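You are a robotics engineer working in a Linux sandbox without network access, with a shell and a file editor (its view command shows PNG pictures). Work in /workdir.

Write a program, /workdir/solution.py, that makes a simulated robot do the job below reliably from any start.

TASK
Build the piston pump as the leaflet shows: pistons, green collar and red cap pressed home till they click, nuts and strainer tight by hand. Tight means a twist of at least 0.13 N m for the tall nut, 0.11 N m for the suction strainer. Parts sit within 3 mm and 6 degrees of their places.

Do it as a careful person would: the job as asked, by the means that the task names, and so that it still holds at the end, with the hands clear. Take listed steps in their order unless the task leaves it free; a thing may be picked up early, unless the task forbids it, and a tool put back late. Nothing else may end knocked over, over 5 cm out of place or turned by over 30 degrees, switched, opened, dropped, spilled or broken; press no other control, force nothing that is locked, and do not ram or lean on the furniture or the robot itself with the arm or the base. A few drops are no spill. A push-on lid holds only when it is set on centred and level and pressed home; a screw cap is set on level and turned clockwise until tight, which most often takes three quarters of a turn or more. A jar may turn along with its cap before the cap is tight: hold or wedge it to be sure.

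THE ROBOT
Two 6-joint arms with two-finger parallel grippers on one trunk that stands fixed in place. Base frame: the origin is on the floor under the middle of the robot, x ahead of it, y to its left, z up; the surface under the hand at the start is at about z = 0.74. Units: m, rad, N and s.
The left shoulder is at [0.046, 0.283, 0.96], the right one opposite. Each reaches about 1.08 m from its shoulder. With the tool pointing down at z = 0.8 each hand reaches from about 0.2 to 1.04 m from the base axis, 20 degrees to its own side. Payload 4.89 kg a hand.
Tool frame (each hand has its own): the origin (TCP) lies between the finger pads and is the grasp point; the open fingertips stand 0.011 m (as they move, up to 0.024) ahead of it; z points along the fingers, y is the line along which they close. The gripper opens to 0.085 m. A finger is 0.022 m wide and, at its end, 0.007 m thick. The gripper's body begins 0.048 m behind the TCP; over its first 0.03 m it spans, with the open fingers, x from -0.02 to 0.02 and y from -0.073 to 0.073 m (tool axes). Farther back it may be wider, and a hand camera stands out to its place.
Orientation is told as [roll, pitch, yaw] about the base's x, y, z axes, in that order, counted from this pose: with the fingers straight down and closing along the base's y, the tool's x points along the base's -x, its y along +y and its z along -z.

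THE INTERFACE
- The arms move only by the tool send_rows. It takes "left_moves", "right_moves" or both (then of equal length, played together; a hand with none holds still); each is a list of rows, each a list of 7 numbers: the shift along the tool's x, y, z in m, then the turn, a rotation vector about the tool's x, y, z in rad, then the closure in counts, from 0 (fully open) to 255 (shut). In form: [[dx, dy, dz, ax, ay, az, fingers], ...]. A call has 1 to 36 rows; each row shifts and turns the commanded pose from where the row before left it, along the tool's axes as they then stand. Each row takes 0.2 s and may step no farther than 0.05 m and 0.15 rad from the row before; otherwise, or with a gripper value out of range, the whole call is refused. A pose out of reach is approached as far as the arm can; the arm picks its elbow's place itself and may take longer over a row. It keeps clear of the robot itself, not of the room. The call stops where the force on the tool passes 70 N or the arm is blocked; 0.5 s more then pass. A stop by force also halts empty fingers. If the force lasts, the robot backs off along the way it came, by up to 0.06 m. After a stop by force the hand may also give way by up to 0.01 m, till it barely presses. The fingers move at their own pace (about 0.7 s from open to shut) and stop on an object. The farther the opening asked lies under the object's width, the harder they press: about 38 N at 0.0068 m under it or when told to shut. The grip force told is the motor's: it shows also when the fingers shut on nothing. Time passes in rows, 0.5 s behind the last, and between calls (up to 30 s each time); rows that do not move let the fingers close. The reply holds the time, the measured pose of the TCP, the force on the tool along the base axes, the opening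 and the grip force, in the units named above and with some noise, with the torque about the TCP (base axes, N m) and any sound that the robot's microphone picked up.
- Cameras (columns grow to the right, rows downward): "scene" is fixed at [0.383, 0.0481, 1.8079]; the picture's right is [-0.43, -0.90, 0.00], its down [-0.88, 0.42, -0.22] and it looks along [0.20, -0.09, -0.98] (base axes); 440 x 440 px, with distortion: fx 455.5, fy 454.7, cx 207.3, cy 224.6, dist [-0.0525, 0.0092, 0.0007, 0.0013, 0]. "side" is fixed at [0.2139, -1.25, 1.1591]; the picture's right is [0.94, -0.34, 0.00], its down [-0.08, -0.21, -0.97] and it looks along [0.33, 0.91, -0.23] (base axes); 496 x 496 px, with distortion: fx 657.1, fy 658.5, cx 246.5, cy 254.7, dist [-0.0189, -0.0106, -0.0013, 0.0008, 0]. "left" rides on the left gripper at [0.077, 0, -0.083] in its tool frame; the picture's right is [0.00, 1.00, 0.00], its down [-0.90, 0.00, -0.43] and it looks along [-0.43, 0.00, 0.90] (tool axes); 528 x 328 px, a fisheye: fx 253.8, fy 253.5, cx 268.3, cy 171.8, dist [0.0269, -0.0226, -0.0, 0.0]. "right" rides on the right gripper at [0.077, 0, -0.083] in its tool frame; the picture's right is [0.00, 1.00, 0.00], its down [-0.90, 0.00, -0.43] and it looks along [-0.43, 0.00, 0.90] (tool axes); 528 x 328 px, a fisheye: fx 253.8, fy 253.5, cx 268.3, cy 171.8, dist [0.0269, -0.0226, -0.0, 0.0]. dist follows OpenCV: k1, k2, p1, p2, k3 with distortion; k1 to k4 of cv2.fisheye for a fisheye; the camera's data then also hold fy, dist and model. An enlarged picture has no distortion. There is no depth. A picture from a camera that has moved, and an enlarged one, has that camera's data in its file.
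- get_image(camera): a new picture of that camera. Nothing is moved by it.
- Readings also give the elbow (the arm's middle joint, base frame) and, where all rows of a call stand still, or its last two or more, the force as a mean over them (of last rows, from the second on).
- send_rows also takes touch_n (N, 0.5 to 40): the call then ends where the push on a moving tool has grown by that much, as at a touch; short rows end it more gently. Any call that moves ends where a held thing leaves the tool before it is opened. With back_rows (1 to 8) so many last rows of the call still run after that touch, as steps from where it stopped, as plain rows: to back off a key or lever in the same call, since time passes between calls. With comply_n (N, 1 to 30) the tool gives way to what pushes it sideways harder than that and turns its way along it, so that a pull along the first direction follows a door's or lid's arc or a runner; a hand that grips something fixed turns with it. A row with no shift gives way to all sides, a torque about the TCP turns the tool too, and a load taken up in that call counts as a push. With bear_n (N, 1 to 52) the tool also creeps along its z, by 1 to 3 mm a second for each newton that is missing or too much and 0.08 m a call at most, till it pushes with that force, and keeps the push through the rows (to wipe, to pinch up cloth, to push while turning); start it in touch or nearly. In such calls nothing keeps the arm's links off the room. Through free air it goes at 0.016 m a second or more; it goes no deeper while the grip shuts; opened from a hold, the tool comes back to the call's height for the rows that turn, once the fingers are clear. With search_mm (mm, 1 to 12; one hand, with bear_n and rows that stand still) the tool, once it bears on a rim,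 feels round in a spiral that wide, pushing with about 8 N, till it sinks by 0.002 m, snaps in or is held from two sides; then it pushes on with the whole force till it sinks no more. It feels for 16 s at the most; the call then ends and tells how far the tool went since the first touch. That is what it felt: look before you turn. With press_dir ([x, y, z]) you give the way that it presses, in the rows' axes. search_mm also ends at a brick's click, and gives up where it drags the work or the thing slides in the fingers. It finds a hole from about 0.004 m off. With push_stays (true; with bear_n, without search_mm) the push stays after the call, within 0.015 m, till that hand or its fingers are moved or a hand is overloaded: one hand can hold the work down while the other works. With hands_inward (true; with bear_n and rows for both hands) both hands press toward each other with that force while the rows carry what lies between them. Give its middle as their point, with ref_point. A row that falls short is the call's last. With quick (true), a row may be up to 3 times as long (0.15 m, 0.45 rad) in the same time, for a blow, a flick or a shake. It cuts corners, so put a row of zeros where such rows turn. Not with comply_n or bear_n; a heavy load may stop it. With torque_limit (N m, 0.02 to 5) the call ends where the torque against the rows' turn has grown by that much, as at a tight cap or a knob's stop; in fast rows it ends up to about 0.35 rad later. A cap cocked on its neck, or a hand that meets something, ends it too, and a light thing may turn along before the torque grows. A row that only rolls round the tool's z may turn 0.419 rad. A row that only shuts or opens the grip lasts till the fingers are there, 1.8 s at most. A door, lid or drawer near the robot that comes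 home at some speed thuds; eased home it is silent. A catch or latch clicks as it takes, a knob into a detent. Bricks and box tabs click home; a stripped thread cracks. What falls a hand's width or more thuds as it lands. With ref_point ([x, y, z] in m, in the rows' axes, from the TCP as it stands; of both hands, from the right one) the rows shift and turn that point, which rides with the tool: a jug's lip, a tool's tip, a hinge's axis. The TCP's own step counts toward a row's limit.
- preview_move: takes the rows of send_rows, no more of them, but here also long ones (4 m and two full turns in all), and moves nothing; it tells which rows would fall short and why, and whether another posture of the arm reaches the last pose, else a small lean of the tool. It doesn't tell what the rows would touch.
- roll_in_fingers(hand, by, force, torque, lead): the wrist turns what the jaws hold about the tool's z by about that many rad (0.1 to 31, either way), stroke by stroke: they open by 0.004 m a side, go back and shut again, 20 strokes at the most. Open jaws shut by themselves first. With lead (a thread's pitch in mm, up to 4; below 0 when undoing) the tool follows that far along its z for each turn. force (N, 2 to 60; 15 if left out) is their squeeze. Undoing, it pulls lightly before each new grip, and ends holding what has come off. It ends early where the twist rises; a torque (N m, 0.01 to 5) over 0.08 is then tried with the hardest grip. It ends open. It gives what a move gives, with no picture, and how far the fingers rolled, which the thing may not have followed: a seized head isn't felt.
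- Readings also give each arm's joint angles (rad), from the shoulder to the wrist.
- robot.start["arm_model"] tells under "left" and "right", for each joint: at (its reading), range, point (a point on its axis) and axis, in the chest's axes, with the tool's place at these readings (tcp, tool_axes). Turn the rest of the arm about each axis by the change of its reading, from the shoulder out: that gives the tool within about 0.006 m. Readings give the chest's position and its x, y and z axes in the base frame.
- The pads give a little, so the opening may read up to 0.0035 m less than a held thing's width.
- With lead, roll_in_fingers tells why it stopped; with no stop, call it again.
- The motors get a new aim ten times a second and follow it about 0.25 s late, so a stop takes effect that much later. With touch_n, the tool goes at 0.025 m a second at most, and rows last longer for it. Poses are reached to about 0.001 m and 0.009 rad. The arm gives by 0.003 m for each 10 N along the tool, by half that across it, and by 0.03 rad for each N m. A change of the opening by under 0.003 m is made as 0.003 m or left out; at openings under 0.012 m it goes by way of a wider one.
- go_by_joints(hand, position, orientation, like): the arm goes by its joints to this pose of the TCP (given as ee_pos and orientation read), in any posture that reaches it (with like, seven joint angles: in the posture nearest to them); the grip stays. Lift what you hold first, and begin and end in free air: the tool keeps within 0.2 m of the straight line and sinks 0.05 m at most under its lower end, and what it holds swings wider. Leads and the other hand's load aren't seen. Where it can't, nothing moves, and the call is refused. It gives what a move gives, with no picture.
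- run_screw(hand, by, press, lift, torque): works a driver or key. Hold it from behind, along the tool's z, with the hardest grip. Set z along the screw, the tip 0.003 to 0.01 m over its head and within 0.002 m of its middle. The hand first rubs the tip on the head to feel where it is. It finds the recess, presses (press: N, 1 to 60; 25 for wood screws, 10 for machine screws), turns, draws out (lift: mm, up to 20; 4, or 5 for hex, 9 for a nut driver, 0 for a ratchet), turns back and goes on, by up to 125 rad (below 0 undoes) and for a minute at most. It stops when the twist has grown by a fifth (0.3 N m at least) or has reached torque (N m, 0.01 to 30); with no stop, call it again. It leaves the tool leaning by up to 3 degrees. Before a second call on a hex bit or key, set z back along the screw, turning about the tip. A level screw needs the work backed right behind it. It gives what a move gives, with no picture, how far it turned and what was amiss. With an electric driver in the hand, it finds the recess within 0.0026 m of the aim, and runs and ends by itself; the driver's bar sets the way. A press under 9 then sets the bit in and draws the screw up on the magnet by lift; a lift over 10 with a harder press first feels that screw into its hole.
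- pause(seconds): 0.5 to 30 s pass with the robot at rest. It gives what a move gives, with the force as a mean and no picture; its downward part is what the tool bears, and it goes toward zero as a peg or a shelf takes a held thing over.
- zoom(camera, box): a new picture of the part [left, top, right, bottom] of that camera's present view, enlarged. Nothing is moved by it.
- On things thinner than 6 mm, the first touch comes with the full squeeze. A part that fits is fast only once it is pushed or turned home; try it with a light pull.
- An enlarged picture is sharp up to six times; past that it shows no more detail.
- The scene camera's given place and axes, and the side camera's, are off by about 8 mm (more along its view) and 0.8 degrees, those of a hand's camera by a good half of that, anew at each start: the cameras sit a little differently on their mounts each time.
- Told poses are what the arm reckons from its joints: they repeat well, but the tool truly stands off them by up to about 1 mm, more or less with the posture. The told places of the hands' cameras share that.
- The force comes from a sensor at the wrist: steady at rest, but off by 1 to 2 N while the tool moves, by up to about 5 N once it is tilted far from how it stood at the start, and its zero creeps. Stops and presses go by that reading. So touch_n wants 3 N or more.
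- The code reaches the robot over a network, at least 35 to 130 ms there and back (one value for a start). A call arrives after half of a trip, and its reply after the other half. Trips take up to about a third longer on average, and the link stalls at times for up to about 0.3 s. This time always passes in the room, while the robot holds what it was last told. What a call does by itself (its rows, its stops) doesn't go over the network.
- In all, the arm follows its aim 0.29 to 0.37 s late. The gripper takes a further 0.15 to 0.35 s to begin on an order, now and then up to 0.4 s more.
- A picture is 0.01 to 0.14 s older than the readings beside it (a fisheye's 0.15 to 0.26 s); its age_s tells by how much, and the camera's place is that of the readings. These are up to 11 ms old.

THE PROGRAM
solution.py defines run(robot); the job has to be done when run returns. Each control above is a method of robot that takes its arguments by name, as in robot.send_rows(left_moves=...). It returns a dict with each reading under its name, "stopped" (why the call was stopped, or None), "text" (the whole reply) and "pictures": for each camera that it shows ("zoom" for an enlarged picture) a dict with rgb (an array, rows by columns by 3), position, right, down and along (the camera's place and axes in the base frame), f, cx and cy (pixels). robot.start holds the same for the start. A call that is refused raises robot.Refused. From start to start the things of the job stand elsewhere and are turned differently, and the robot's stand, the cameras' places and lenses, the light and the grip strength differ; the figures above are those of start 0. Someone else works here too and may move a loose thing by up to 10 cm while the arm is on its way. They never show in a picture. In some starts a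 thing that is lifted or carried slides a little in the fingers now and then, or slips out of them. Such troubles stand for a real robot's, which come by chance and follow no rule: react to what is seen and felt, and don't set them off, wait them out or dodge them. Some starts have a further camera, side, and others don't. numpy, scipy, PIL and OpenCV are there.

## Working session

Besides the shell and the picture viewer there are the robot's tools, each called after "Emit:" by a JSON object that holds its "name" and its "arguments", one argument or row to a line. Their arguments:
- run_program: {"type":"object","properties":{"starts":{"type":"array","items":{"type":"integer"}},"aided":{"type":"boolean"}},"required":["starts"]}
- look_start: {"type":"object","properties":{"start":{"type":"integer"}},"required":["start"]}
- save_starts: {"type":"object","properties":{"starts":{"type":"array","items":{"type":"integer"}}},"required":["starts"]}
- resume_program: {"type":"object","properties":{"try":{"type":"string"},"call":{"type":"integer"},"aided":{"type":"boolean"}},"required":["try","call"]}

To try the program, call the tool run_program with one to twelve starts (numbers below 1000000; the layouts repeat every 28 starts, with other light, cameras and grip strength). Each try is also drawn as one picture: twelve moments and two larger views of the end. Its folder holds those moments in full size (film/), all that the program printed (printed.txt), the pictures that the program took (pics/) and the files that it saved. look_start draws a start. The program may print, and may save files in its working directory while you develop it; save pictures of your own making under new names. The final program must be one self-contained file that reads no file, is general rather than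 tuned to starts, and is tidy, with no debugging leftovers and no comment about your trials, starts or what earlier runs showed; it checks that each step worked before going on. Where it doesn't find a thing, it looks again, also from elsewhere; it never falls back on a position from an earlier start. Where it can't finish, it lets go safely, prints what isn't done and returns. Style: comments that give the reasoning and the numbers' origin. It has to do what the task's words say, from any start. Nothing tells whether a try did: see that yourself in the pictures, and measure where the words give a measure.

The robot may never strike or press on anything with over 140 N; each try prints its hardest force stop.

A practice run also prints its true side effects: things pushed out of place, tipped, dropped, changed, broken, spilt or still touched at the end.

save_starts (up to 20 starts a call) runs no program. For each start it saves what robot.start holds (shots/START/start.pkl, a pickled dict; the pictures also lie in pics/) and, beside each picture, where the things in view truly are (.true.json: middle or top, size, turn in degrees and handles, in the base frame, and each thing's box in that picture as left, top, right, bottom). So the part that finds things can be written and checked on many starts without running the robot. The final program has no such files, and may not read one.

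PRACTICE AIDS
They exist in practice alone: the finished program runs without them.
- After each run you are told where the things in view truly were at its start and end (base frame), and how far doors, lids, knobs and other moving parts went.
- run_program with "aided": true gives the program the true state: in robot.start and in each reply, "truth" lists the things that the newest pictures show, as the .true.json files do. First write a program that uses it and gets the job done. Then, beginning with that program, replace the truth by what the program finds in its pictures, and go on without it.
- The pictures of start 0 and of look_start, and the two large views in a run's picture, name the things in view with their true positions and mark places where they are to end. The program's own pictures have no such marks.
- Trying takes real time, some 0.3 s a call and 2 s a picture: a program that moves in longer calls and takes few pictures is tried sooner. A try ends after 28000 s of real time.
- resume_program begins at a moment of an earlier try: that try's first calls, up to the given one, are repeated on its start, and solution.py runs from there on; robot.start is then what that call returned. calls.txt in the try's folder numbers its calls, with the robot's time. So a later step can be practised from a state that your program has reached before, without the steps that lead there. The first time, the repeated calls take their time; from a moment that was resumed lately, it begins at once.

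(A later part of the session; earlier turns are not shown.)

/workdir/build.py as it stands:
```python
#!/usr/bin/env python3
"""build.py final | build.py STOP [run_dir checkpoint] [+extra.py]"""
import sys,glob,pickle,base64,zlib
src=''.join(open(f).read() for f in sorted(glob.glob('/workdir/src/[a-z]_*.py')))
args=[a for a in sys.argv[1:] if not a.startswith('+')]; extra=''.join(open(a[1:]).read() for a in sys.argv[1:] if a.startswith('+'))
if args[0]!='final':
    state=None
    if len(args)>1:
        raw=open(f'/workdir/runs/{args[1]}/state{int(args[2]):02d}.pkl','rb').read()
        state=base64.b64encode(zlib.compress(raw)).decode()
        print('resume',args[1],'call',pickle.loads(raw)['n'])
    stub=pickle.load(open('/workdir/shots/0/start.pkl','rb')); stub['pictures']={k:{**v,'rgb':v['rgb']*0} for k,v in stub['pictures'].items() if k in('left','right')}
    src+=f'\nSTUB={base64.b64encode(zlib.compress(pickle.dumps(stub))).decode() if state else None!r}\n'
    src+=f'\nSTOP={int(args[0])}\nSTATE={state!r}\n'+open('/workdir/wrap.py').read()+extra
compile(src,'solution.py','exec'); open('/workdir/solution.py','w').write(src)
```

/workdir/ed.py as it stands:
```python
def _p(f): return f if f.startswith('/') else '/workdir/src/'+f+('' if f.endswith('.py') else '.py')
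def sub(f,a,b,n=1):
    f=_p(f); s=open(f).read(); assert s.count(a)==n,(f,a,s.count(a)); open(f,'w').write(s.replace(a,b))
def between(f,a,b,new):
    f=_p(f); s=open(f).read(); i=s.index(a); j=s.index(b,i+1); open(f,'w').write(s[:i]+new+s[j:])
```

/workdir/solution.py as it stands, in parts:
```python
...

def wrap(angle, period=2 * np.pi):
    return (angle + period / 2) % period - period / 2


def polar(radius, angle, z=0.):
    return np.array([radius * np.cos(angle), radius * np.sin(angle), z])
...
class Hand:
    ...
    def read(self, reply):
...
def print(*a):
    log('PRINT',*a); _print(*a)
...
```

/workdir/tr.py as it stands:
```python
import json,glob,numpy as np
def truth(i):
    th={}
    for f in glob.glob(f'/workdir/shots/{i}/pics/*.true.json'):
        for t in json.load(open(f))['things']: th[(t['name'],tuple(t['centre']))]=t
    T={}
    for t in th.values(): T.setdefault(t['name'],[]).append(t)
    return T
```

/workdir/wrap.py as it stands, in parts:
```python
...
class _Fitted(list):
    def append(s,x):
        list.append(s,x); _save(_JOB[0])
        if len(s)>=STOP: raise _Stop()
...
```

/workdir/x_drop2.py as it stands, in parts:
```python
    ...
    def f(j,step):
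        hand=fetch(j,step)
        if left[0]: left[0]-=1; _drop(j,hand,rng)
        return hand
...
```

```bash
cd /workdir && cat src/c_vision.py src/f_plan.py
```

```text
# --------------------------------------------------------------------------------------- vision

def camera_of(picture):
    frame = pose(np.array(picture["position"]) * 1000)
    frame[:3, :3] = Rotation.from_matrix(np.array([picture["right"], picture["down"], picture["along"]]).T).as_matrix()
    return frame


class View:
    """An enlarged (so undistorted) picture of a hand camera."""

    def __init__(self, picture, hand_pose, opening, mount_error, white, housing):
        self.rgb = picture["rgb"].astype(np.float32)
        self.smooth = cv2.GaussianBlur(self.rgb, (0, 0), 0.8)
        self.f, self.centre = picture["f"], np.array([picture["cx"], picture["cy"]])
        self.told = camera_of(picture)
        self.hand_pose, self.white, self.housing = hand_pose, white, housing
        self.fingers = [(finger_shape(opening), hand_pose)]
        self.fields = {}
        self.correct(mount_error)

    def correct(self, mount_error):
        self.camera = self.told @ mount_error
        self.eye = origin(self.camera)

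    def project(self, points):
        q = (points - self.eye) @ self.camera[:3, :3]
        return self.centre + self.f * q[..., :2] / np.maximum(q[..., 2:], 1)

    def project_edges(self, points, tangents):
        """The edges' pixels and their normals in the picture."""
        pixels = self.project(points)
        along = self.project(points + 0.1 * tangents) - pixels
        return pixels, np.c_[along[:, 1], -along[:, 0]] / np.linalg.norm(along, axis=1)[:, None]

    def holds(self, points, margin=4):
        pixels = self.project(points)
        return ((pixels > margin) & (pixels < np.array(self.rgb.shape[1::-1]) - 1 - margin)).all(axis=-1)

    def on_level(self, pixels, z):
        """The points at height z that these pixels show."""
        rays = np.append((pixels - self.centre) / self.f, np.ones_like(pixels[..., :1]), axis=-1) @ self.camera[:3, :3].T
        return self.eye + rays * (z - self.eye[2]) / rays[..., 2:]

    def pixel_size(self, point):
        return length(point - self.eye) / self.f

    @property
    def scale(self):
        """The size of a pixel on the bench, in the picture's middle."""
        return self.pixel_size(self.on_level(np.array(self.rgb.shape[1::-1]) / 2, self.housing[2, 3]))

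    def colours(self, points):
        """White-balanced colours at these points; NaN outside the picture."""
        pixels = self.project(points).astype(np.float32).reshape(-1, points.shape[-2], 2)
        found = cv2.remap(self.smooth, pixels, None, cv2.INTER_LINEAR, borderValue=(np.nan,) * 3)
        return found.reshape(points.shape) / self.white

    def tint(self, colours):
        """1 where the picture has one of these colours, else 0."""
        if "names" not in self.fields:
            self.fields["names"] = colour_names(self.smooth / self.white)
        if colours not in self.fields:
            self.fields[colours] = np.isin(self.fields["names"], colours.split()).astype(np.float32)
        return self.fields[colours]

    def sample(self, field, points, shifts):
        """A field's values at the points: one row for each of the shifts that they are moved by."""
        base = ((points - self.eye) @ self.camera[:3, :3]).astype(np.float32)
        moves = (shifts @ self.camera[:3, :3]).astype(np.float32)
        f, cx, cy, rows = *np.float32([self.f, *self.centre]), []
        for first in range(0, len(moves), 4000):
            x, y, z = (moves[first:first + 4000, k, None] + base[:, k] for k in range(3))
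            rows.append(cv2.remap(field, x / z * f + cx, y / z * f + cy, cv2.INTER_LINEAR).reshape(len(x), -1))
        return np.vstack(rows)

    def painted(self, frame, patches, shifts=np.zeros((1, 3))):
        """For each shift, the share of a part's telling points that have their colour."""
        return np.min([self.sample(self.tint(colours), apply(frame, points), shifts).mean(axis=1) for points, colours in patches], axis=0)

    def field(self, blur):
        """Edge direction at each pixel as (cos, sin) of twice its angle, of length 1 at a clear edge and
        0 in smooth shading. It depends neither on the brightness nor on which side is the brighter."""
        blur = max(round(blur * 4) / 4, 0.5)
        if blur not in self.fields:
            image = cv2.GaussianBlur(self.rgb, (0, 0), max(0.7, 0.6 * blur))
            gx, gy = (cv2.Sobel(image, cv2.CV_32F, *d, scale=1 / 8) for d in ((1, 0), (0, 1)))
            xx, yy, xy = ((a * b).sum(axis=2) for a, b in ((gx, gx), (gy, gy), (gx, gy)))
            faint = (8 / max(1.3, blur)) ** 2            # a step of some 15 grey levels counts half
            field = np.dstack([xx - yy, 2 * xy]) / (xx + yy + faint)[..., None]
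            self.fields[blur] = cv2.GaussianBlur(field, (0, 0), 0.4 * blur)
        return self.fields[blur]

    def edges_near(self, points, tangents, reach):
        """For each model edge, the picture's clearest edge within reach pixels across it: its pixel, the
        normal, and a weight that is 0 where there is none."""
        pixels, normals = self.project_edges(points, tangents)
        steps = span(reach + 1, 0.5)
        across = pixels[:, None] + normals[:, None] * steps[:, None]
        along = normals[:, None, ::-1] * [-1, 1]
        profile = sum(cv2.remap(self.smooth, (across + k * along).astype(np.float32), None, cv2.INTER_CUBIC,
                                borderMode=cv2.BORDER_REPLICATE) for k in (-1, 0, 1)) / 3
        slope = np.linalg.norm(profile[:, 2:] - profile[:, :-2], axis=2)
        before, peak, after, steps = slope[:, :-2], slope[:, 1:-1], slope[:, 2:], steps[2:-2]
        merit = np.where((peak >= before) & (peak > after), np.sqrt(peak) * np.exp(-(steps / reach) ** 2), 0)
        best = np.arange(len(points)), merit.argmax(axis=1)
        a, b, c = before[best], peak[best], after[best]
        offset = steps[best[1]] + np.clip(0.25 * (a - c) / np.minimum(a - 2 * b + c, -1e-6), -0.25, 0.25)
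        return pixels + normals * offset[:, None], normals, (merit[best] > 0) * np.clip((b - 3) / 12, 0, 1)


def edge_scores(view, shape, frame, shifts, step, others=(), most=120):
    """How well the picture shows the shape at a frame, moved by each of the shifts (step apart): 1 if it shows
    every edge. Also returns how many of the shape's points can be seen."""
    points, tangents = shape.seen(frame, view, others)
    if len(points) < 12:
        return np.zeros(len(shifts)), 0
    some = np.linspace(0, len(points) - 1, min(most, len(points))).astype(int)
    placed = apply(frame, points[some])
    _, n = view.project_edges(placed, tangents[some] @ frame[:3, :3].T)
    wanted = np.c_[n[:, 0] ** 2 - n[:, 1] ** 2, 2 * n[:, 0] * n[:, 1]].astype(np.float32).ravel()
    return view.sample(view.field(step / view.pixel_size(origin(frame))), placed, shifts) @ wanted / len(some), len(points)


def scan(view, shape, frames, shifts, step, others=(), patches=(), most=120):
    """For each frame the (score, pose) of the best shift, best first; the patches' colours count too."""
    results = []
    for frame in frames:
        scores, _ = edge_scores(view, shape, frame, shifts, step, others, most)
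        if patches:
            scores *= np.minimum(view.painted(frame, patches, shifts) / 0.7, 1)
        results.append((float(scores.max()), shifted(frame, shifts[scores.argmax()])))
    return sorted(results, key=lambda result: -result[0])


def agreement(view, shape, frame, others=()):
    """The score and the count of points for this one pose."""
    scores, count = edge_scores(view, shape, frame, np.zeros((1, 3)), 1.5 * view.pixel_size(origin(frame)), others)
    return float(scores[0]), count


def adjust(views, shape, place, leeway, reaches, others=()):
    """Least squares on the edges. place(x, view) gives the shape's pose for the unknowns x (and may
    correct the view); leeway is how far each unknown is expected from 0, in its own unit. Returns x and
    the share of the model's edges that the pictures show within a pixel."""
    leeway = np.maximum(leeway, 1e-5)
    x = np.zeros(len(leeway))
    for reach in reaches:
        matches = []
        for view in views:
            frame = place(x, view)
            points, tangents = shape.seen(frame, view, others)
            if len(points):
                matches.append((view, points, *view.edges_near(apply(frame, points), tangents @ frame[:3, :3].T, reach)))
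        if not matches:
            return x, 0.

        def misfit(trial):
            return np.concatenate([((view.project(apply(place(trial, view), points)) - pixels) * normals).sum(axis=1)
                                   for view, points, pixels, normals, _ in matches])
        clear = np.concatenate([match[4] for match in matches])
        error = misfit(x)
        slopes = np.array([misfit(x + 1e-3 * unit) - error for unit in np.diag(leeway)]).T / 1e-3
        step = np.zeros(len(x))
        for _ in range(6):
            weight = clear / (1 + ((error + slopes @ step) / (0.35 * reach)) ** 2) ** 2
            # Neighbouring edge points err together, so that about 25 of them count as one measurement.
            normal = slopes.T @ (slopes * weight[:, None]) + 25 * np.eye(len(x))
            step = -np.linalg.solve(normal, slopes.T @ (weight * error) + 25 * x / leeway)
        x = x + step * leeway
    return x, float(np.mean((np.abs(misfit(x)) < 1) & (clear > 0.15)))


def refine(view, shape, frame, leeway, pivot=(0, 0, 0), others=()):
    """Fits one thing in one view. leeway is for shifts along and turns about the base's axes; the turns
    are about the pivot, a point of the thing. Returns the share of edges found, and the pose."""
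    about = pose(apply(frame, pivot))
    rest = inverse(about) @ frame
    start = float(np.clip(0.7 / view.pixel_size(origin(frame)), 2, 5))
    x, share = adjust([view], shape, lambda x, _: about @ nudge(x) @ rest, leeway,
                      (start, start, (start + 2) / 2, 2, 2, 2), others)
    return share, about @ nudge(x) @ rest


# ------------------------------------------------------------------------------------- the plan

class Grip:
    """A hold on a part: across this width, the hand at this pose in the part's axes. The less sure it is, the
    more fault counts against it, like so many mm less room."""

    def __init__(self, kind, width, frame, fault=0.):
        self.kind, self.width, self.frame, self.fault = kind, width, frame, fault

    def rise(self):
        """How far the hand has to draw back for the fingertips to clear the part by 6 mm."""
        return apply(inverse(self.frame), self.kind.shape.points)[:, 2].max() + tip_depth(self.width) + 6

    def attitude(self):
        """The part's pose over the origin when the hand leans so as to set it down squarely, as near to its
        first rest as may be."""
        kind, held = self.kind, inverse(self.frame)
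        x, _, z = held[:3, 2 if abs(held[1, 2]) < 0.7 else 0]
        leans = np.arange(-4, 5) * 90 * DEG - np.arctan2(x, z)
        frames = [pose(pitch=lean) @ held for lean in sorted(leans, key=abs) if -36 * DEG < lean < 78 * DEG]
        frame = min(frames, key=lambda frame: round(kind.quarter_turns(frame)))
        high = kind.height / 2 if abs(frame[2, 2]) > 0.7 else kind.radius
        return shifted(frame, UP * high - apply(frame, kind.middle))


def grips(kind, width, tips):
    """Holds across this width, with the fingertips at each of these poses on the part."""
    return [Grip(kind, width, frame @ pose(UP * tip_depth(width))) for frame in tips]


def all_round(low, count=24):
    return [pose(UP * low, k * 2 * np.pi / count) for k in range(count)]


# The holds in which a part can go to its place: as low on it as the fingers have room there.
GRIPS = [
    *grips(MAIN_BEARING, 42, all_round(5)),
    # Across its width the fingers keep 6 mm outward of its middle, to pass the stud at 192 degrees.
    *grips(ELEMENT, 30, [pose((6, 0, 12), turn) for turn in (0, np.pi)]),
    *grips(ELEMENT, 31.8, [pose((0, 0, 12), turn) for turn in (90 * DEG, -90 * DEG)]),
    # By head and spring, the pads 3 mm short of the spring's end. The hand leans back to pass the studs,
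    # and may lean aside to pass a tall neighbour.
    *grips(PISTON, 14, [pose(pitch=-90 * DEG) @ pose(roll=roll) @ pose((-2, 0, -5), 0, -14 * DEG) for roll in span(12 * DEG, 12 * DEG)]),
    *grips(CAMSHAFT, 14, all_round(46)),
    *grips(CAM_BEARING, 38, all_round(8)),
    *grips(COLLAR, 33, all_round(2.8)),
    *grips(TUBE, 15, all_round(11)),
    # The ring is too wide for the hand: one finger goes into its hole, midway between two stud holes.
    *grips(RING, 41.3, [pose(polar(45.3, angle, 2.5), angle + side * 90 * DEG)
                        for angle in (np.array([[0], [126], [246]]) + span(20, 20)).ravel() * DEG for side in (-1, 1)]),
    *grips(NUT, 17, all_round(4, 6)),
    *grips(CAP, 20, all_round(4)),
    *grips(STRAINER, 33.4, all_round(21)),
]
# Where a part is taken if it cannot go straight to its place: its width there, and how far from its foot.
WAISTS = {MAIN_BEARING: (42, 6), ELEMENT: (30, 13), PISTON: (14, 7), CAMSHAFT: (14, 52), CAM_BEARING: (38, 7), COLLAR: (33, 4),
          TUBE: (15, 15), NUT: (17.5, 6), CAP: (20, 8), STRAINER: (33.4, 20)}
LEANS = np.array([0, -28, 25]) * DEG             # from leaning back so far, the hand can lean over by a quarter turn


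def tip_corners(width, depth):
    """Where the fingertips pass as they close on something so wide, so deep under the origin."""
    return [(x, side * (width / 2 + y), -depth) for x in (-11, 0, 11) for y in (1, 12) for side in (-1, 1)]


def ready_grips(thing):
    return [grip for grip in GRIPS if grip.kind is thing.kind and not thing.askew]


def any_grips(thing, solid):
    """All the ways to hold a part as it lies, if only to put it down elsewhere: round its waist or by its ends,
    the hand upright or leaning, with the pads' middle or their edges. solid tells which points are taken."""
    kind, holds = thing.kind, []
    if kind is RING:
        return [grip for grip in GRIPS if grip.kind is RING]
    width, along = WAISTS[kind]
    pinches = [(width, frame) for frame in all_round(along, {ELEMENT: 4, NUT: 12}.get(kind, 24))]
    pinches += [(kind.height, pose(kind.middle, roll=roll * DEG)) for roll in (90, -90) if kind is not CAMSHAFT]
    depths = np.arange(6, 1.9, -0.5)             # of the fingertips, past the middle of the hold
    for width, pinch in pinches:
        x, y, z = (thing.frame @ pinch)[:3, 1]
        level = pose(apply(thing.frame, origin(pinch)), np.arctan2(-x, y), roll=np.arctan2(z, np.hypot(x, y)))
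        corners = np.array([tip_corners(width, depth + 1.5) for depth in depths])
        for lean, aside in product(LEANS, (0, -7, 7)) if abs(z) < 0.6 else ():
            tips = level @ pose(pitch=lean) @ pose((aside, 0, 0))
            for depth in depths[~solid(apply(tips, corners)).any(axis=1)][:1]:
                frame = inverse(thing.frame) @ tips @ pose(UP * (tip_depth(width) - depth))
                holds.append(Grip(kind, width, frame, 1 + abs(aside) / 3 + 2 * abs(lean) + 4 * abs(z) + max(3 - depth, 0) / 2))
    return ready_grips(thing) + holds


def snatches(thing, solid, short):
    """Holds of any sort on a part in a tight spot: wherever the pads would meet it at two places that face each
    other within the cone of their friction. If the tips stay so far short of those, they catch what stands up
    of it, or at least stir it. Chance has a say in their order, so that a second attempt differs from the first."""
    kind, holds, dice = thing.kind, [], np.random.default_rng()
    across = span(kind.radius + 1, 1.2)
    body = np.array(list(product(across, across, np.arange(0.4, kind.height, 1.2))))
    body = body[kind.shape.contains(body)]
    body = apply(thing.frame, body[ConvexHull(body).vertices])
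    for yaw, lean, roll in product(span(np.pi, 7.5 * DEG)[1:], span(28 * DEG, 14 * DEG), span(12 * DEG, 12 * DEG)):
        frame = pose(thing.middle, yaw, roll=roll) @ pose(pitch=lean)
        points = apply(inverse(frame), body)
        near, far = points[:, 1].min(), points[:, 1].max()
        sides = points[points[:, 1] < near + 0.7][:, ::2], points[points[:, 1] > far - 0.7][:, ::2]
        # In x and z, both sides reach from the higher of their lows to the lower of their highs.
        low, high = np.max([side.min(axis=0) for side in sides], axis=0), np.min([side.max(axis=0) for side in sides], axis=0)
        width, skew = far - near + 1, length(np.maximum(low - high, 0)) / (far - near)
        height = high[1] - np.clip(high[1] - low[1], 2.5, 5) + short
        for aside in span(7, 3.5) if skew < 0.5 and width < 70 and height < points[:, 2].max() - 3 else ():
            tips = frame @ pose((aside, (near + far) / 2, height))
            if low[0] - 9 < aside < high[0] + 9 and not solid(apply(tips, tip_corners(width, 0))).any():
                fault = 6 * skew + abs(aside) / 5 + 2 * abs(lean) + 4 * abs(roll) + dice.uniform(0, 1 + short / 2)
                holds.append(Grip(kind, width, inverse(thing.frame) @ tips @ pose(UP * tip_depth(width)), fault))
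    return holds


class Step:
    """A part and its place on the housing, and how it gets there.
    entry: it first meets its guide so far before that place.
    yaw: the hand's there, for a part that may sit turned any way.
    drop: it is let go so far before its place, where the fingers have no room to go on.
    force: the fingertips then push it home with this, opened by straddle and bearing top over its foot.
    click: whether that makes a sound.
    torque: it is screwed on instead, to this twist at least; run is the turn that takes it to its seat."""

    def __init__(self, kind, place, entry, yaw=None, drop=0., force=10., straddle=0., top=None, click=False, torque=0., run=0.):
        self.kind, self.place, self.entry, self.yaw, self.drop = kind, place, entry, yaw, drop
        self.force, self.straddle, self.top, self.click = force, straddle, top or kind.height, click
        self.torque, self.run = torque, run
        self.way = place[:3, 2] * (1 if kind is PISTON else -1)


def leaflet():
    elements = [pose(yaw=angle) @ pose((DOWEL_CIRCLE - DOWELS_AT, 0, DECK)) for angle in ELEMENT_ANGLES]
    shaft = pose((0, 0, SEAT + 12 - 22), -90 * DEG)               # its flange rests on the main bearing
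    ring = pose((0, 0, DECK + 26 + 14))                           # it rests on the tubes' shoulders
    return [Step(MAIN_BEARING, pose((0, 0, SEAT)), DECK - SEAT, 0, drop=3.7, straddle=22),
            *[Step(ELEMENT, element, 16) for element in elements],
            *[Step(PISTON, element @ pose(BORE - [12, 0, 0], pitch=90 * DEG), 14, force=25, click=True) for element in elements],
            Step(CAMSHAFT, shaft, 22),
            Step(CAM_BEARING, shaft @ pose((THROW, 0, 24)), 14, 0, drop=8.5, straddle=27),
            Step(COLLAR, shaft @ pose((0, 0, 38)), 26, 0, drop=2, force=30, straddle=20, click=True),
            *[Step(TUBE, element @ pose(PORT - 8 * UP), 8, 0, force=20) for element in elements],
            Step(RING, ring, STUD_TOP - ring[2, 3], force=30, straddle=62, top=12),
            *[Step(NUT, ring @ pose(polar(STUD_CIRCLE, angle, 12)), 13, torque=0.13, run=39) for angle in STUD_ANGLES],
            Step(CAP, ring @ pose((*OUTLET[:2], 18.5)), 10.6, 0, force=25, click=True),
            Step(STRAINER, ring @ pose((*NIPPLE[:2], 12)), 9, torque=0.11, run=20)]
```

```bash
cd /workdir && ./build.py final && wc -l solution.py && (python3 -m pyflakes solution.py 2>&1 | head; python3 - <<'E'
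import ast,builtins,symtable
s=open('/workdir/solution.py').read(); ns={}; exec(s,ns)
def walk(t):
    for x in t.get_symbols():
        if x.is_global() and x.is_referenced() and x.get_name() not in ns and not hasattr(builtins,x.get_name()): print('undefined',x.get_name(),t.get_name())
    for c in t.get_children(): walk(c)
walk(symtable.symtable(s,'s','exec'))
import re
for n in re.findall(r'def (\w+)',s)+re.findall(r'^([A-Z_]+) =',s,re.M):
    if len(re.findall(r'\b'+n+r'\b',s))<2: print('unused',n)
print(max(len(l) for l in s.split('\n')))
E
) && grep -n -i "open(\|pickle\|truth\|trial\|start [0-9]" solution.py | cut -c1-140; python3 t17.py | cut -c1-150 | tail -30; cp solution.py bak/final_1.py
```

```text
1989 solution.py
python3.13: No module named pyflakes
undefined y top
undefined roll top
undefined stretch top
undefined turn top
undefined angle top
undefined side top
unused wrap
146
614:        def misfit(trial):
615:            return np.concatenate([((view.project(apply(place(trial, view), points)) - pixels) * normals).sum(axis=1)
0 [633. -14.] l l l l l l l r r - r r r(r tube tilt 0 [ -62. -206.]->[-110. -210.] lean 0) r r r r - - 1s
1 [ 633. -214.] r r r r r r r r r - r r r r r r r - - 1s
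2 [ 583. -164.] r r r r r r r r r - r r r(r tube tilt 0 [ -67. -242.]->[-110. -240.] lean 0) r r r r(ll nut tilt 35 [ -15. -167.]->[  10. -240.] lean 
3 [ 533. -114.] r r r r r r r r r - r r r r r r r - - 1s
4 [583. -64.] r r r r r r r r r - r r r r r r r(ll nut tilt 34 [ -45. -263.]->[  10. -240.] lean 34) - - 2s
5 [ 583. -114.] r r r r r r r r r - r r r r r r r - - 1s
6 [ 733. -214.] r r r r r r r r r - r r r r r r r - - 1s
7 [ 683. -114.] r r r r r r l r r - r r r r r r r(ll nut room 1)(ll nut tilt 0 [ -39. -247.]->[  10. -240.] lean 0) - - 1s
8 [583. -64.] r r r r r r r r r - r r r r r r r - - 1s
9 [683. -64.] r r r l l l l l l - l r r r r r r - - 1s
10 [ 583. -214.] r r r r r r r r r - r r r(r tube room 2)(r tube tilt 0 [  39. -135.]->[ 130. -120.] lean 0) r r r r - - 2s
11 [533. -64.] r r r r r r r r r - r r r(r tube tilt 90 [-116.   70.]->[-170.  120.] lean 62) r r r r - - 2s
12 [ 633. -114.] r r r r r r r r r - r r r r r r r(ll nut tilt 36 [ -42. -178.]->[-110. -210.] lean 60) - - 2s
13 [533. -64.] r r r r r r r r r - r r r r r r r - - 2s
14 [533. -14.] r r r r r r l r r - r r r r r r r - - 1s
15 [ 633. -114.] r r r r r r r r r - r r r r r r r - - 1s
16 [683. -64.] r r r r r r l r r - r r r r r r r - - 1s
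17 [ 533. -164.] r r r r r r r r r - r r r r r r r - - 1s
18 [683. -64.] r r r l l l l l l - l l r r r r r(ll nut tilt 34 [ -24. -202.]->[  10. -240.] lean 9) - - 2s
19 [ 633. -164.] r r r r r r r r r - r r r r r r r(ll nut tilt 38 [ -45. -167.]->[-110. -180.] lean 38) - - 1s
20 [683. -14.] r r r r l l l l l - l l r r r r r - - 1s
21 [683. -14.] l l l l l l l r r - r r r r r r r - - 1s
22 [783.  36.] l l l l l l l r l - l l r r r(ll nut tilt 0 [  30. -190.]->[-110. -180.] lean 0) r r - - 2s
23 [ 733. -214.] r r r r r r r r r - r r r r r r r - - 1s
24 [583. -64.] r r r r r r r r l - l r r(r tube tilt 0 [ 107. -254.]->[ 130. -300.] lean 0) r r r r(ll nut tilt 34 [ -15. -170.]->[  10. -240.] lean 9
25 [483. -64.] r r r r r r r r r - r r r r r r r(ll nut tilt 33 [ -27. -232.]->[  10. -240.] lean 8) - - 2s
26 [ 633. -114.] r r r r r r r r r - r r r r r r r - - 1s
27 [ 683. -214.] r r r r r r r r r - r r r r r r r - - 1s
```

```bash
cd /workdir && grep -n "wrap(" wrap.py x_*.py | head -3; python3 - <<'E'
from ed import *
sub('a_geometry','''def wrap(angle, period=2 * np.pi):
    return (angle + period / 2) % period - period / 2


''','')
E
./build.py final && cp solution.py bak/final_1.py && tail -15 solution.py && md5sum solution.py && nproc
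```

```text
    the hand held it when it caught, and how far it has been turned since."""

    def __init__(self, hand, grip, yaw, height, turned):
        self.hand, self.grip, self.yaw, self.height, self.turned = hand, grip, yaw, height, turned


def run(robot):
    job = Job(robot)
    for part in (job.build, job.clear_hand, job.set_down, job.withdraw):
        try:
            part()
        except (Hopeless, *job.mishaps) as trouble:
            print(f"Given up: {trouble}.")
    left = [step.kind.name for step in job.steps_left()]
    print("Not done: " + ", ".join(left) + "." if left else "The pump is built.")
077110b4ac6191aecdfce877f9d7fc3c  solution.py
2
```

Emit:
{"name": "run_program", "arguments": {
  "starts": [120,126,127,100]
}}

```text
start 120: the program ran to its end; ended at 1280 s after 750 calls; force stops 0; side effects: none; picture: runs/045_start120/film.png
truly, at the start (base frame, m): main bearing middle [0.444, 0.101, 0.746], turned 162.0 degrees; camshaft middle [0.517, -0.408, 0.772], turned -97.0 degrees; cam bearing middle [0.46, 0.024, 0.747], turned -152.0 degrees; pump element middle [0.542, 0.081, 0.753], turned -146.0 degrees; transfer tube middle [0.397, -0.375, 0.755], turned 67.0 degrees; pump element middle [0.616, 0.213, 0.753], turned 179.0 degrees; transfer tube middle [0.449, -0.049, 0.755], turned -72.0 degrees; pump element middle [0.503, 0.182, 0.753], turned 158.0 degrees; transfer tube middle [0.731, -0.254, 0.755], turned 49.0 degrees; collector ring middle [0.678, -0.545, 0.755], turned 175.0 degrees; sprung piston middle [0.685, 0.216, 0.758], turned -90.0 degrees; tall nut middle [0.553, -0.232, 0.77], turned -90.0 degrees; sprung piston middle [0.685, 0.17, 0.758], turned -90.0 degrees; tall nut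 middle [0.633, -0.282, 0.762], turned -78.0 degrees; sprung piston middle [0.685, 0.124, 0.758], turned -90.0 degrees; tall nut middle [0.582, -0.305, 0.762], turned -87.0 degrees
truly, at the end (base frame, m): main bearing middle [0.585, -0.065, 0.773], turned 131.0 degrees; camshaft middle [0.585, -0.067, 0.789], turned -88.0 degrees; cam bearing middle [0.585, -0.067, 0.788], turned -166.0 degrees; pump element middle [0.636, -0.065, 0.787], turned -172.0 degrees; transfer tube middle [0.563, -0.104, 0.808], turned 82.0 degrees; pump element middle [0.559, -0.11, 0.787], turned 59.0 degrees; transfer tube middle [0.563, -0.027, 0.808], turned -102.0 degrees; pump element middle [0.559, -0.021, 0.787], turned -49.0 degrees; transfer tube middle [0.629, -0.065, 0.808], turned 49.0 degrees; collector ring middle [0.585, -0.066, 0.829], turned -90.0 degrees; sprung piston middle [0.567, -0.096, 0.788], turned 150.0 degrees; tall nut middle [0.531, -0.077, 0.833], turned 3.0 degrees; sprung piston middle [0.567, -0.034, 0.788], turned 30.0 degrees; tall nut middle [0.612, -0.113, 0.833], turned 81.0 degrees; sprung piston middle [0.621, -0.065, 0.788], turned -90.0 degrees; tall nut middle [0.612, -0.018, 0.833], turned 30.0 degrees
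The pump is built.

start 126: the program ran to its end; ended at 1322 s after 759 calls; force stops 0; side effects: none; picture: runs/045_start126/film.png
truly, at the start (base frame, m): main bearing middle [0.42, 0.211, 0.746], turned 17.0 degrees; camshaft middle [0.693, -0.23, 0.772], turned 110.0 degrees; cam bearing middle [0.544, 0.225, 0.747], turned -158.0 degrees; pump element middle [0.433, 0.142, 0.753], turned 148.0 degrees; transfer tube middle [0.416, -0.28, 0.755], turned -72.0 degrees; pump element middle [0.529, 0.129, 0.753], turned -164.0 degrees; transfer tube middle [0.398, -0.142, 0.755], turned -86.0 degrees; pump element middle [0.569, 0.295, 0.753], turned -161.0 degrees; transfer tube middle [0.583, -0.372, 0.755], turned -124.0 degrees; collector ring middle [0.617, -0.489, 0.755], turned -171.0 degrees; sprung piston middle [0.635, 0.266, 0.758], turned -90.0 degrees; tall nut middle [0.57, -0.203, 0.762], turned -110.0 degrees; sprung piston middle [0.635, 0.22, 0.758], turned -90.0 degrees; tall nut middle [0.522, -0.241, 0.762], turned -69.0 degrees; sprung piston middle [0.635, 0.174, 0.758], turned -90.0 degrees; tall nut middle [0.503, -0.278, 0.77], turned -90.0 degrees
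truly, at the end (base frame, m): main bearing middle [0.535, -0.015, 0.773], turned -28.0 degrees; camshaft middle [0.535, -0.018, 0.789], turned -90.0 degrees; cam bearing middle [0.535, -0.018, 0.788], turned 155.0 degrees; pump element middle [0.51, 0.029, 0.787], turned -53.0 degrees; transfer tube middle [0.58, -0.016, 0.808], turned -28.0 degrees; pump element middle [0.586, -0.015, 0.787], turned -173.0 degrees; transfer tube middle [0.514, 0.022, 0.808], turned -71.0 degrees; pump element middle [0.51, -0.06, 0.787], turned 53.0 degrees; transfer tube middle [0.513, -0.053, 0.808], turned -124.0 degrees; collector ring middle [0.536, -0.016, 0.829], turned -90.0 degrees; sprung piston middle [0.571, -0.016, 0.788], turned -90.0 degrees; tall nut middle [0.563, 0.032, 0.833], turned 42.0 degrees; sprung piston middle [0.518, 0.016, 0.788], turned 30.0 degrees; tall nut middle [0.563, -0.063, 0.833], turned 84.0 degrees; sprung piston middle [0.517, -0.047, 0.788], turned 150.0 degrees; tall nut middle [0.482, -0.027, 0.833], turned 14.0 degrees
The pump is built.

start 127: the program ran to its end; ended at 1390 s after 776 calls; force stops 0; side effects: none; picture: runs/045_start127/film.png
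truly, at the start (base frame, m): main bearing middle [0.797, -0.137, 0.746], turned 153.0 degrees; camshaft middle [0.718, -0.236, 0.772], turned 58.0 degrees; cam bearing middle [0.483, 0.159, 0.747], turned 63.0 degrees; pump element middle [0.543, 0.047, 0.753], turned 152.0 degrees; transfer tube middle [0.506, -0.018, 0.755], turned -126.0 degrees; pump element middle [0.658, 0.134, 0.753], turned -148.0 degrees; transfer tube middle [0.811, -0.584, 0.755], turned 33.0 degrees; pump element middle [0.472, 0.063, 0.753], turned -146.0 degrees; transfer tube middle [0.814, -0.236, 0.755], turned -28.0 degrees; collector ring middle [0.569, -0.525, 0.755], turned 97.0 degrees; sprung piston middle [0.735, 0.166, 0.758], turned -90.0 degrees; tall nut middle [0.603, -0.282, 0.77], turned -90.0 degrees; sprung piston middle [0.735, 0.12, 0.758], turned -90.0 degrees; tall nut middle [0.678, -0.359, 0.762], turned -72.0 degrees; sprung piston middle [0.735, 0.074, 0.758], turned -90.0 degrees; tall nut middle [0.626, -0.375, 0.762], turned -108.0 degrees
truly, at the end (base frame, m): main bearing middle [0.635, -0.115, 0.773], turned 142.0 degrees; camshaft middle [0.636, -0.116, 0.789], turned -88.0 degrees; cam bearing middle [0.635, -0.116, 0.788], turned 18.0 degrees; pump element middle [0.61, -0.159, 0.787], turned 52.0 degrees; transfer tube middle [0.614, -0.153, 0.808], turned -156.0 degrees; pump element middle [0.686, -0.115, 0.787], turned -173.0 degrees; transfer tube middle [0.614, -0.077, 0.808], turned 49.0 degrees; pump element middle [0.61, -0.071, 0.787], turned -55.0 degrees; transfer tube middle [0.68, -0.115, 0.808], turned -28.0 degrees; collector ring middle [0.636, -0.115, 0.829], turned -90.0 degrees; sprung piston middle [0.617, -0.146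, 0.788], turned 150.0 degrees; tall nut middle [0.581, -0.126, 0.833], turned 61.0 degrees; sprung piston middle [0.618, -0.084, 0.788], turned 31.0 degrees; tall nut middle [0.663, -0.067, 0.833], turned 86.0 degrees; sprung piston middle [0.671, -0.115, 0.788], turned -90.0 degrees; tall nut middle [0.663, -0.162, 0.833], turned 15.0 degrees
Attempt 1: the main bearing is no longer where it was.
The pump is built.

start 100: the program ran to its end; ended at 1521 s after 835 calls; force stops 0; side effects: none; picture: runs/045_start100/film.png
truly, at the start (base frame, m): main bearing middle [0.817, 0.006, 0.746], turned 132.0 degrees; camshaft middle [0.559, -0.284, 0.772], turned -127.0 degrees; cam bearing middle [0.726, 0.098, 0.747], turned 30.0 degrees; pump element middle [0.636, 0.071, 0.753], turned 154.0 degrees; transfer tube middle [0.71, -0.381, 0.755], turned 68.0 degrees; pump element middle [0.525, 0.072, 0.753], turned 151.0 degrees; transfer tube middle [0.819, -0.125, 0.755], turned 9.0 degrees; pump element middle [0.535, 0.143, 0.753], turned 154.0 degrees; transfer tube middle [0.855, -0.12, 0.755], turned -11.0 degrees; collector ring middle [0.699, -0.525, 0.755], turned 47.0 degrees; sprung piston middle [0.785, 0.216, 0.758], turned -90.0 degrees; tall nut middle [0.718, -0.265, 0.762], turned -90.0 degrees; sprung piston middle [0.785, 0.17, 0.758], turned -90.0 degrees; tall nut middle [0.666, -0.264, 0.762], turned -87.0 degrees; sprung piston middle [0.785, 0.124, 0.758], turned -90.0 degrees; tall nut middle [0.695, -0.314, 0.762], turned -73.0 degrees
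truly, at the end (base frame, m): main bearing middle [0.685, -0.066, 0.773], turned 102.0 degrees; camshaft middle [0.685, -0.068, 0.789], turned -91.0 degrees; cam bearing middle [0.685, -0.068, 0.788], turned 0.0 degrees; pump element middle [0.736, -0.066, 0.787], turned -175.0 degrees; transfer tube middle [0.729, -0.066, 0.808], turned 68.0 degrees; pump element middle [0.659, -0.11, 0.787], turned 62.0 degrees; transfer tube middle [0.663, -0.028, 0.808], turned 10.0 degrees; pump element middle [0.659, -0.021, 0.787], turned -48.0 degrees; transfer tube middle [0.663, -0.104, 0.808], turned -12.0 degrees; collector ring middle [0.685, -0.066, 0.829], turned -90.0 degrees; sprung piston middle [0.721, -0.066, 0.788], turned -90.0 degrees; tall nut middle [0.712, -0.113, 0.833], turned 76.0 degrees; sprung piston middle [0.667, -0.097, 0.788], turned 150.0 degrees; tall nut middle [0.631, -0.077, 0.833], turned -3.0 degrees; sprung piston middle [0.667, -0.034, 0.788], turned 30.0 degrees; tall nut middle [0.712, -0.018, 0.833], turned 92.0 degrees
Attempt 1: the pump element is not in the fingers as it should be.
Attempt 1: the pump element is not in the fingers as it should be.
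Attempt 1: the sprung piston is not in the fingers as it should be.
The pump is built.
```

View /workdir/runs/045_start120/film.png

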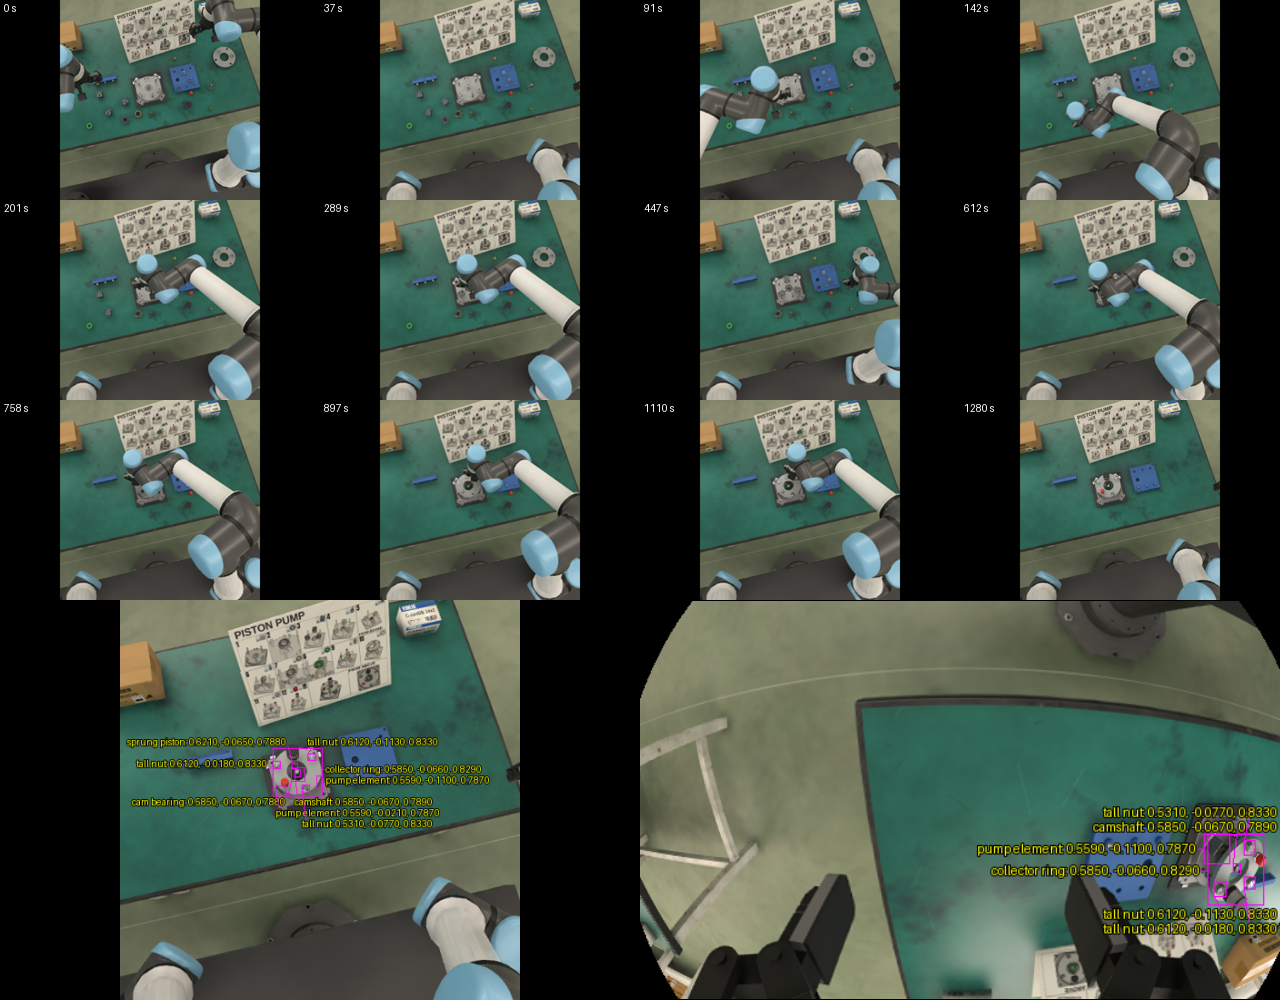

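```bash
cd /workdir; ls runs/045_start120 runs/045_start120/film | head -40; ls runs/045_start120/pics | tail -6; head -c 600 runs/045_start120/calls.txt; echo; grep -c . runs/045_start120/calls.txt; grep -i -c "snap\|click" runs/045_start120/calls.txt
```

```text
runs/045_start120:
calls.txt
film
film.png
pics
printed.txt
solution.py

runs/045_start120/film:
00_0s.png
01_37s.png
02_91s.png
03_142s.png
04_201s.png
05_289s.png
06_447s.png
07_612s.png
08_758s.png
09_897s.png
10_1110s.png
11_1280s.png
770_zoom.json
770_zoom.png
804_zoom.json
804_zoom.png
807_zoom.json
807_zoom.png
1 3.5 s send_rows
2 6.2 s send_rows
3 7.2 s pause
4 7.2 s zoom
5 10.0 s send_rows
6 11.1 s pause
7 11.1 s zoom
8 12.8 s send_rows
9 13.8 s pause
10 13.9 s zoom
11 18.4 s send_rows
12 19.4 s pause
13 19.5 s zoom
14 23.3 s send_rows
15 24.4 s pause
16 24.4 s zoom
17 28.3 s send_rows
18 29.4 s pause
19 29.4 s zoom
20 37.4 s send_rows
21 42.5 s send_rows
22 43.5 s pause
23 43.6 s zoom
24 45.3 s send_rows
25 46.3 s pause
26 46.4 s zoom
27 50.8 s send_rows
28 51.9 s pause
29 51.9 s zoom
30 55.8 s send_rows
31 56.9 s pause
32 56.9 s zoom
33 60.8 s send_rows
34 61.8 s pause
35 61.9 s zoom
36 68.6 s se
750
0
```

```bash
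cd /workdir && cat > endview.py <<'E'
import sys,glob,cv2,numpy as np
ims=[]
for r in sys.argv[1:]:
    fs=sorted(glob.glob(f'runs/{r}/pics/*_zoom.png'),key=lambda f:int(f.split('/')[-1].split('_')[0]))
    im=cv2.resize(cv2.imread(fs[-2]),(560,560),interpolation=cv2.INTER_CUBIC); cv2.putText(im,r,(5,22),0,.7,(0,255,255),2); ims.append(im)
while len(ims)%2: ims.append(ims[0]*0)
cv2.imwrite('v/end.png',np.vstack([np.hstack(ims[i:i+2]) for i in range(0,len(ims),2)]))
E
python3 endview.py 045_start120 045_start126 045_start127 045_start100; ls runs/045_start120/pics | wc -l; cat runs/045_start120/pics/804_zoom.json | head -c 700
```

```text
228
{"position": [0.4811, -0.0675, 0.9915], "right": [-0.0035, 1.0, 0.0002], "down": [0.9012, 0.0031, 0.4333], "along": [0.4333, 0.0017, -0.9012], "f": 624.0, "cx": 270.9, "cy": 254.1, "age_s": 0.214}
```

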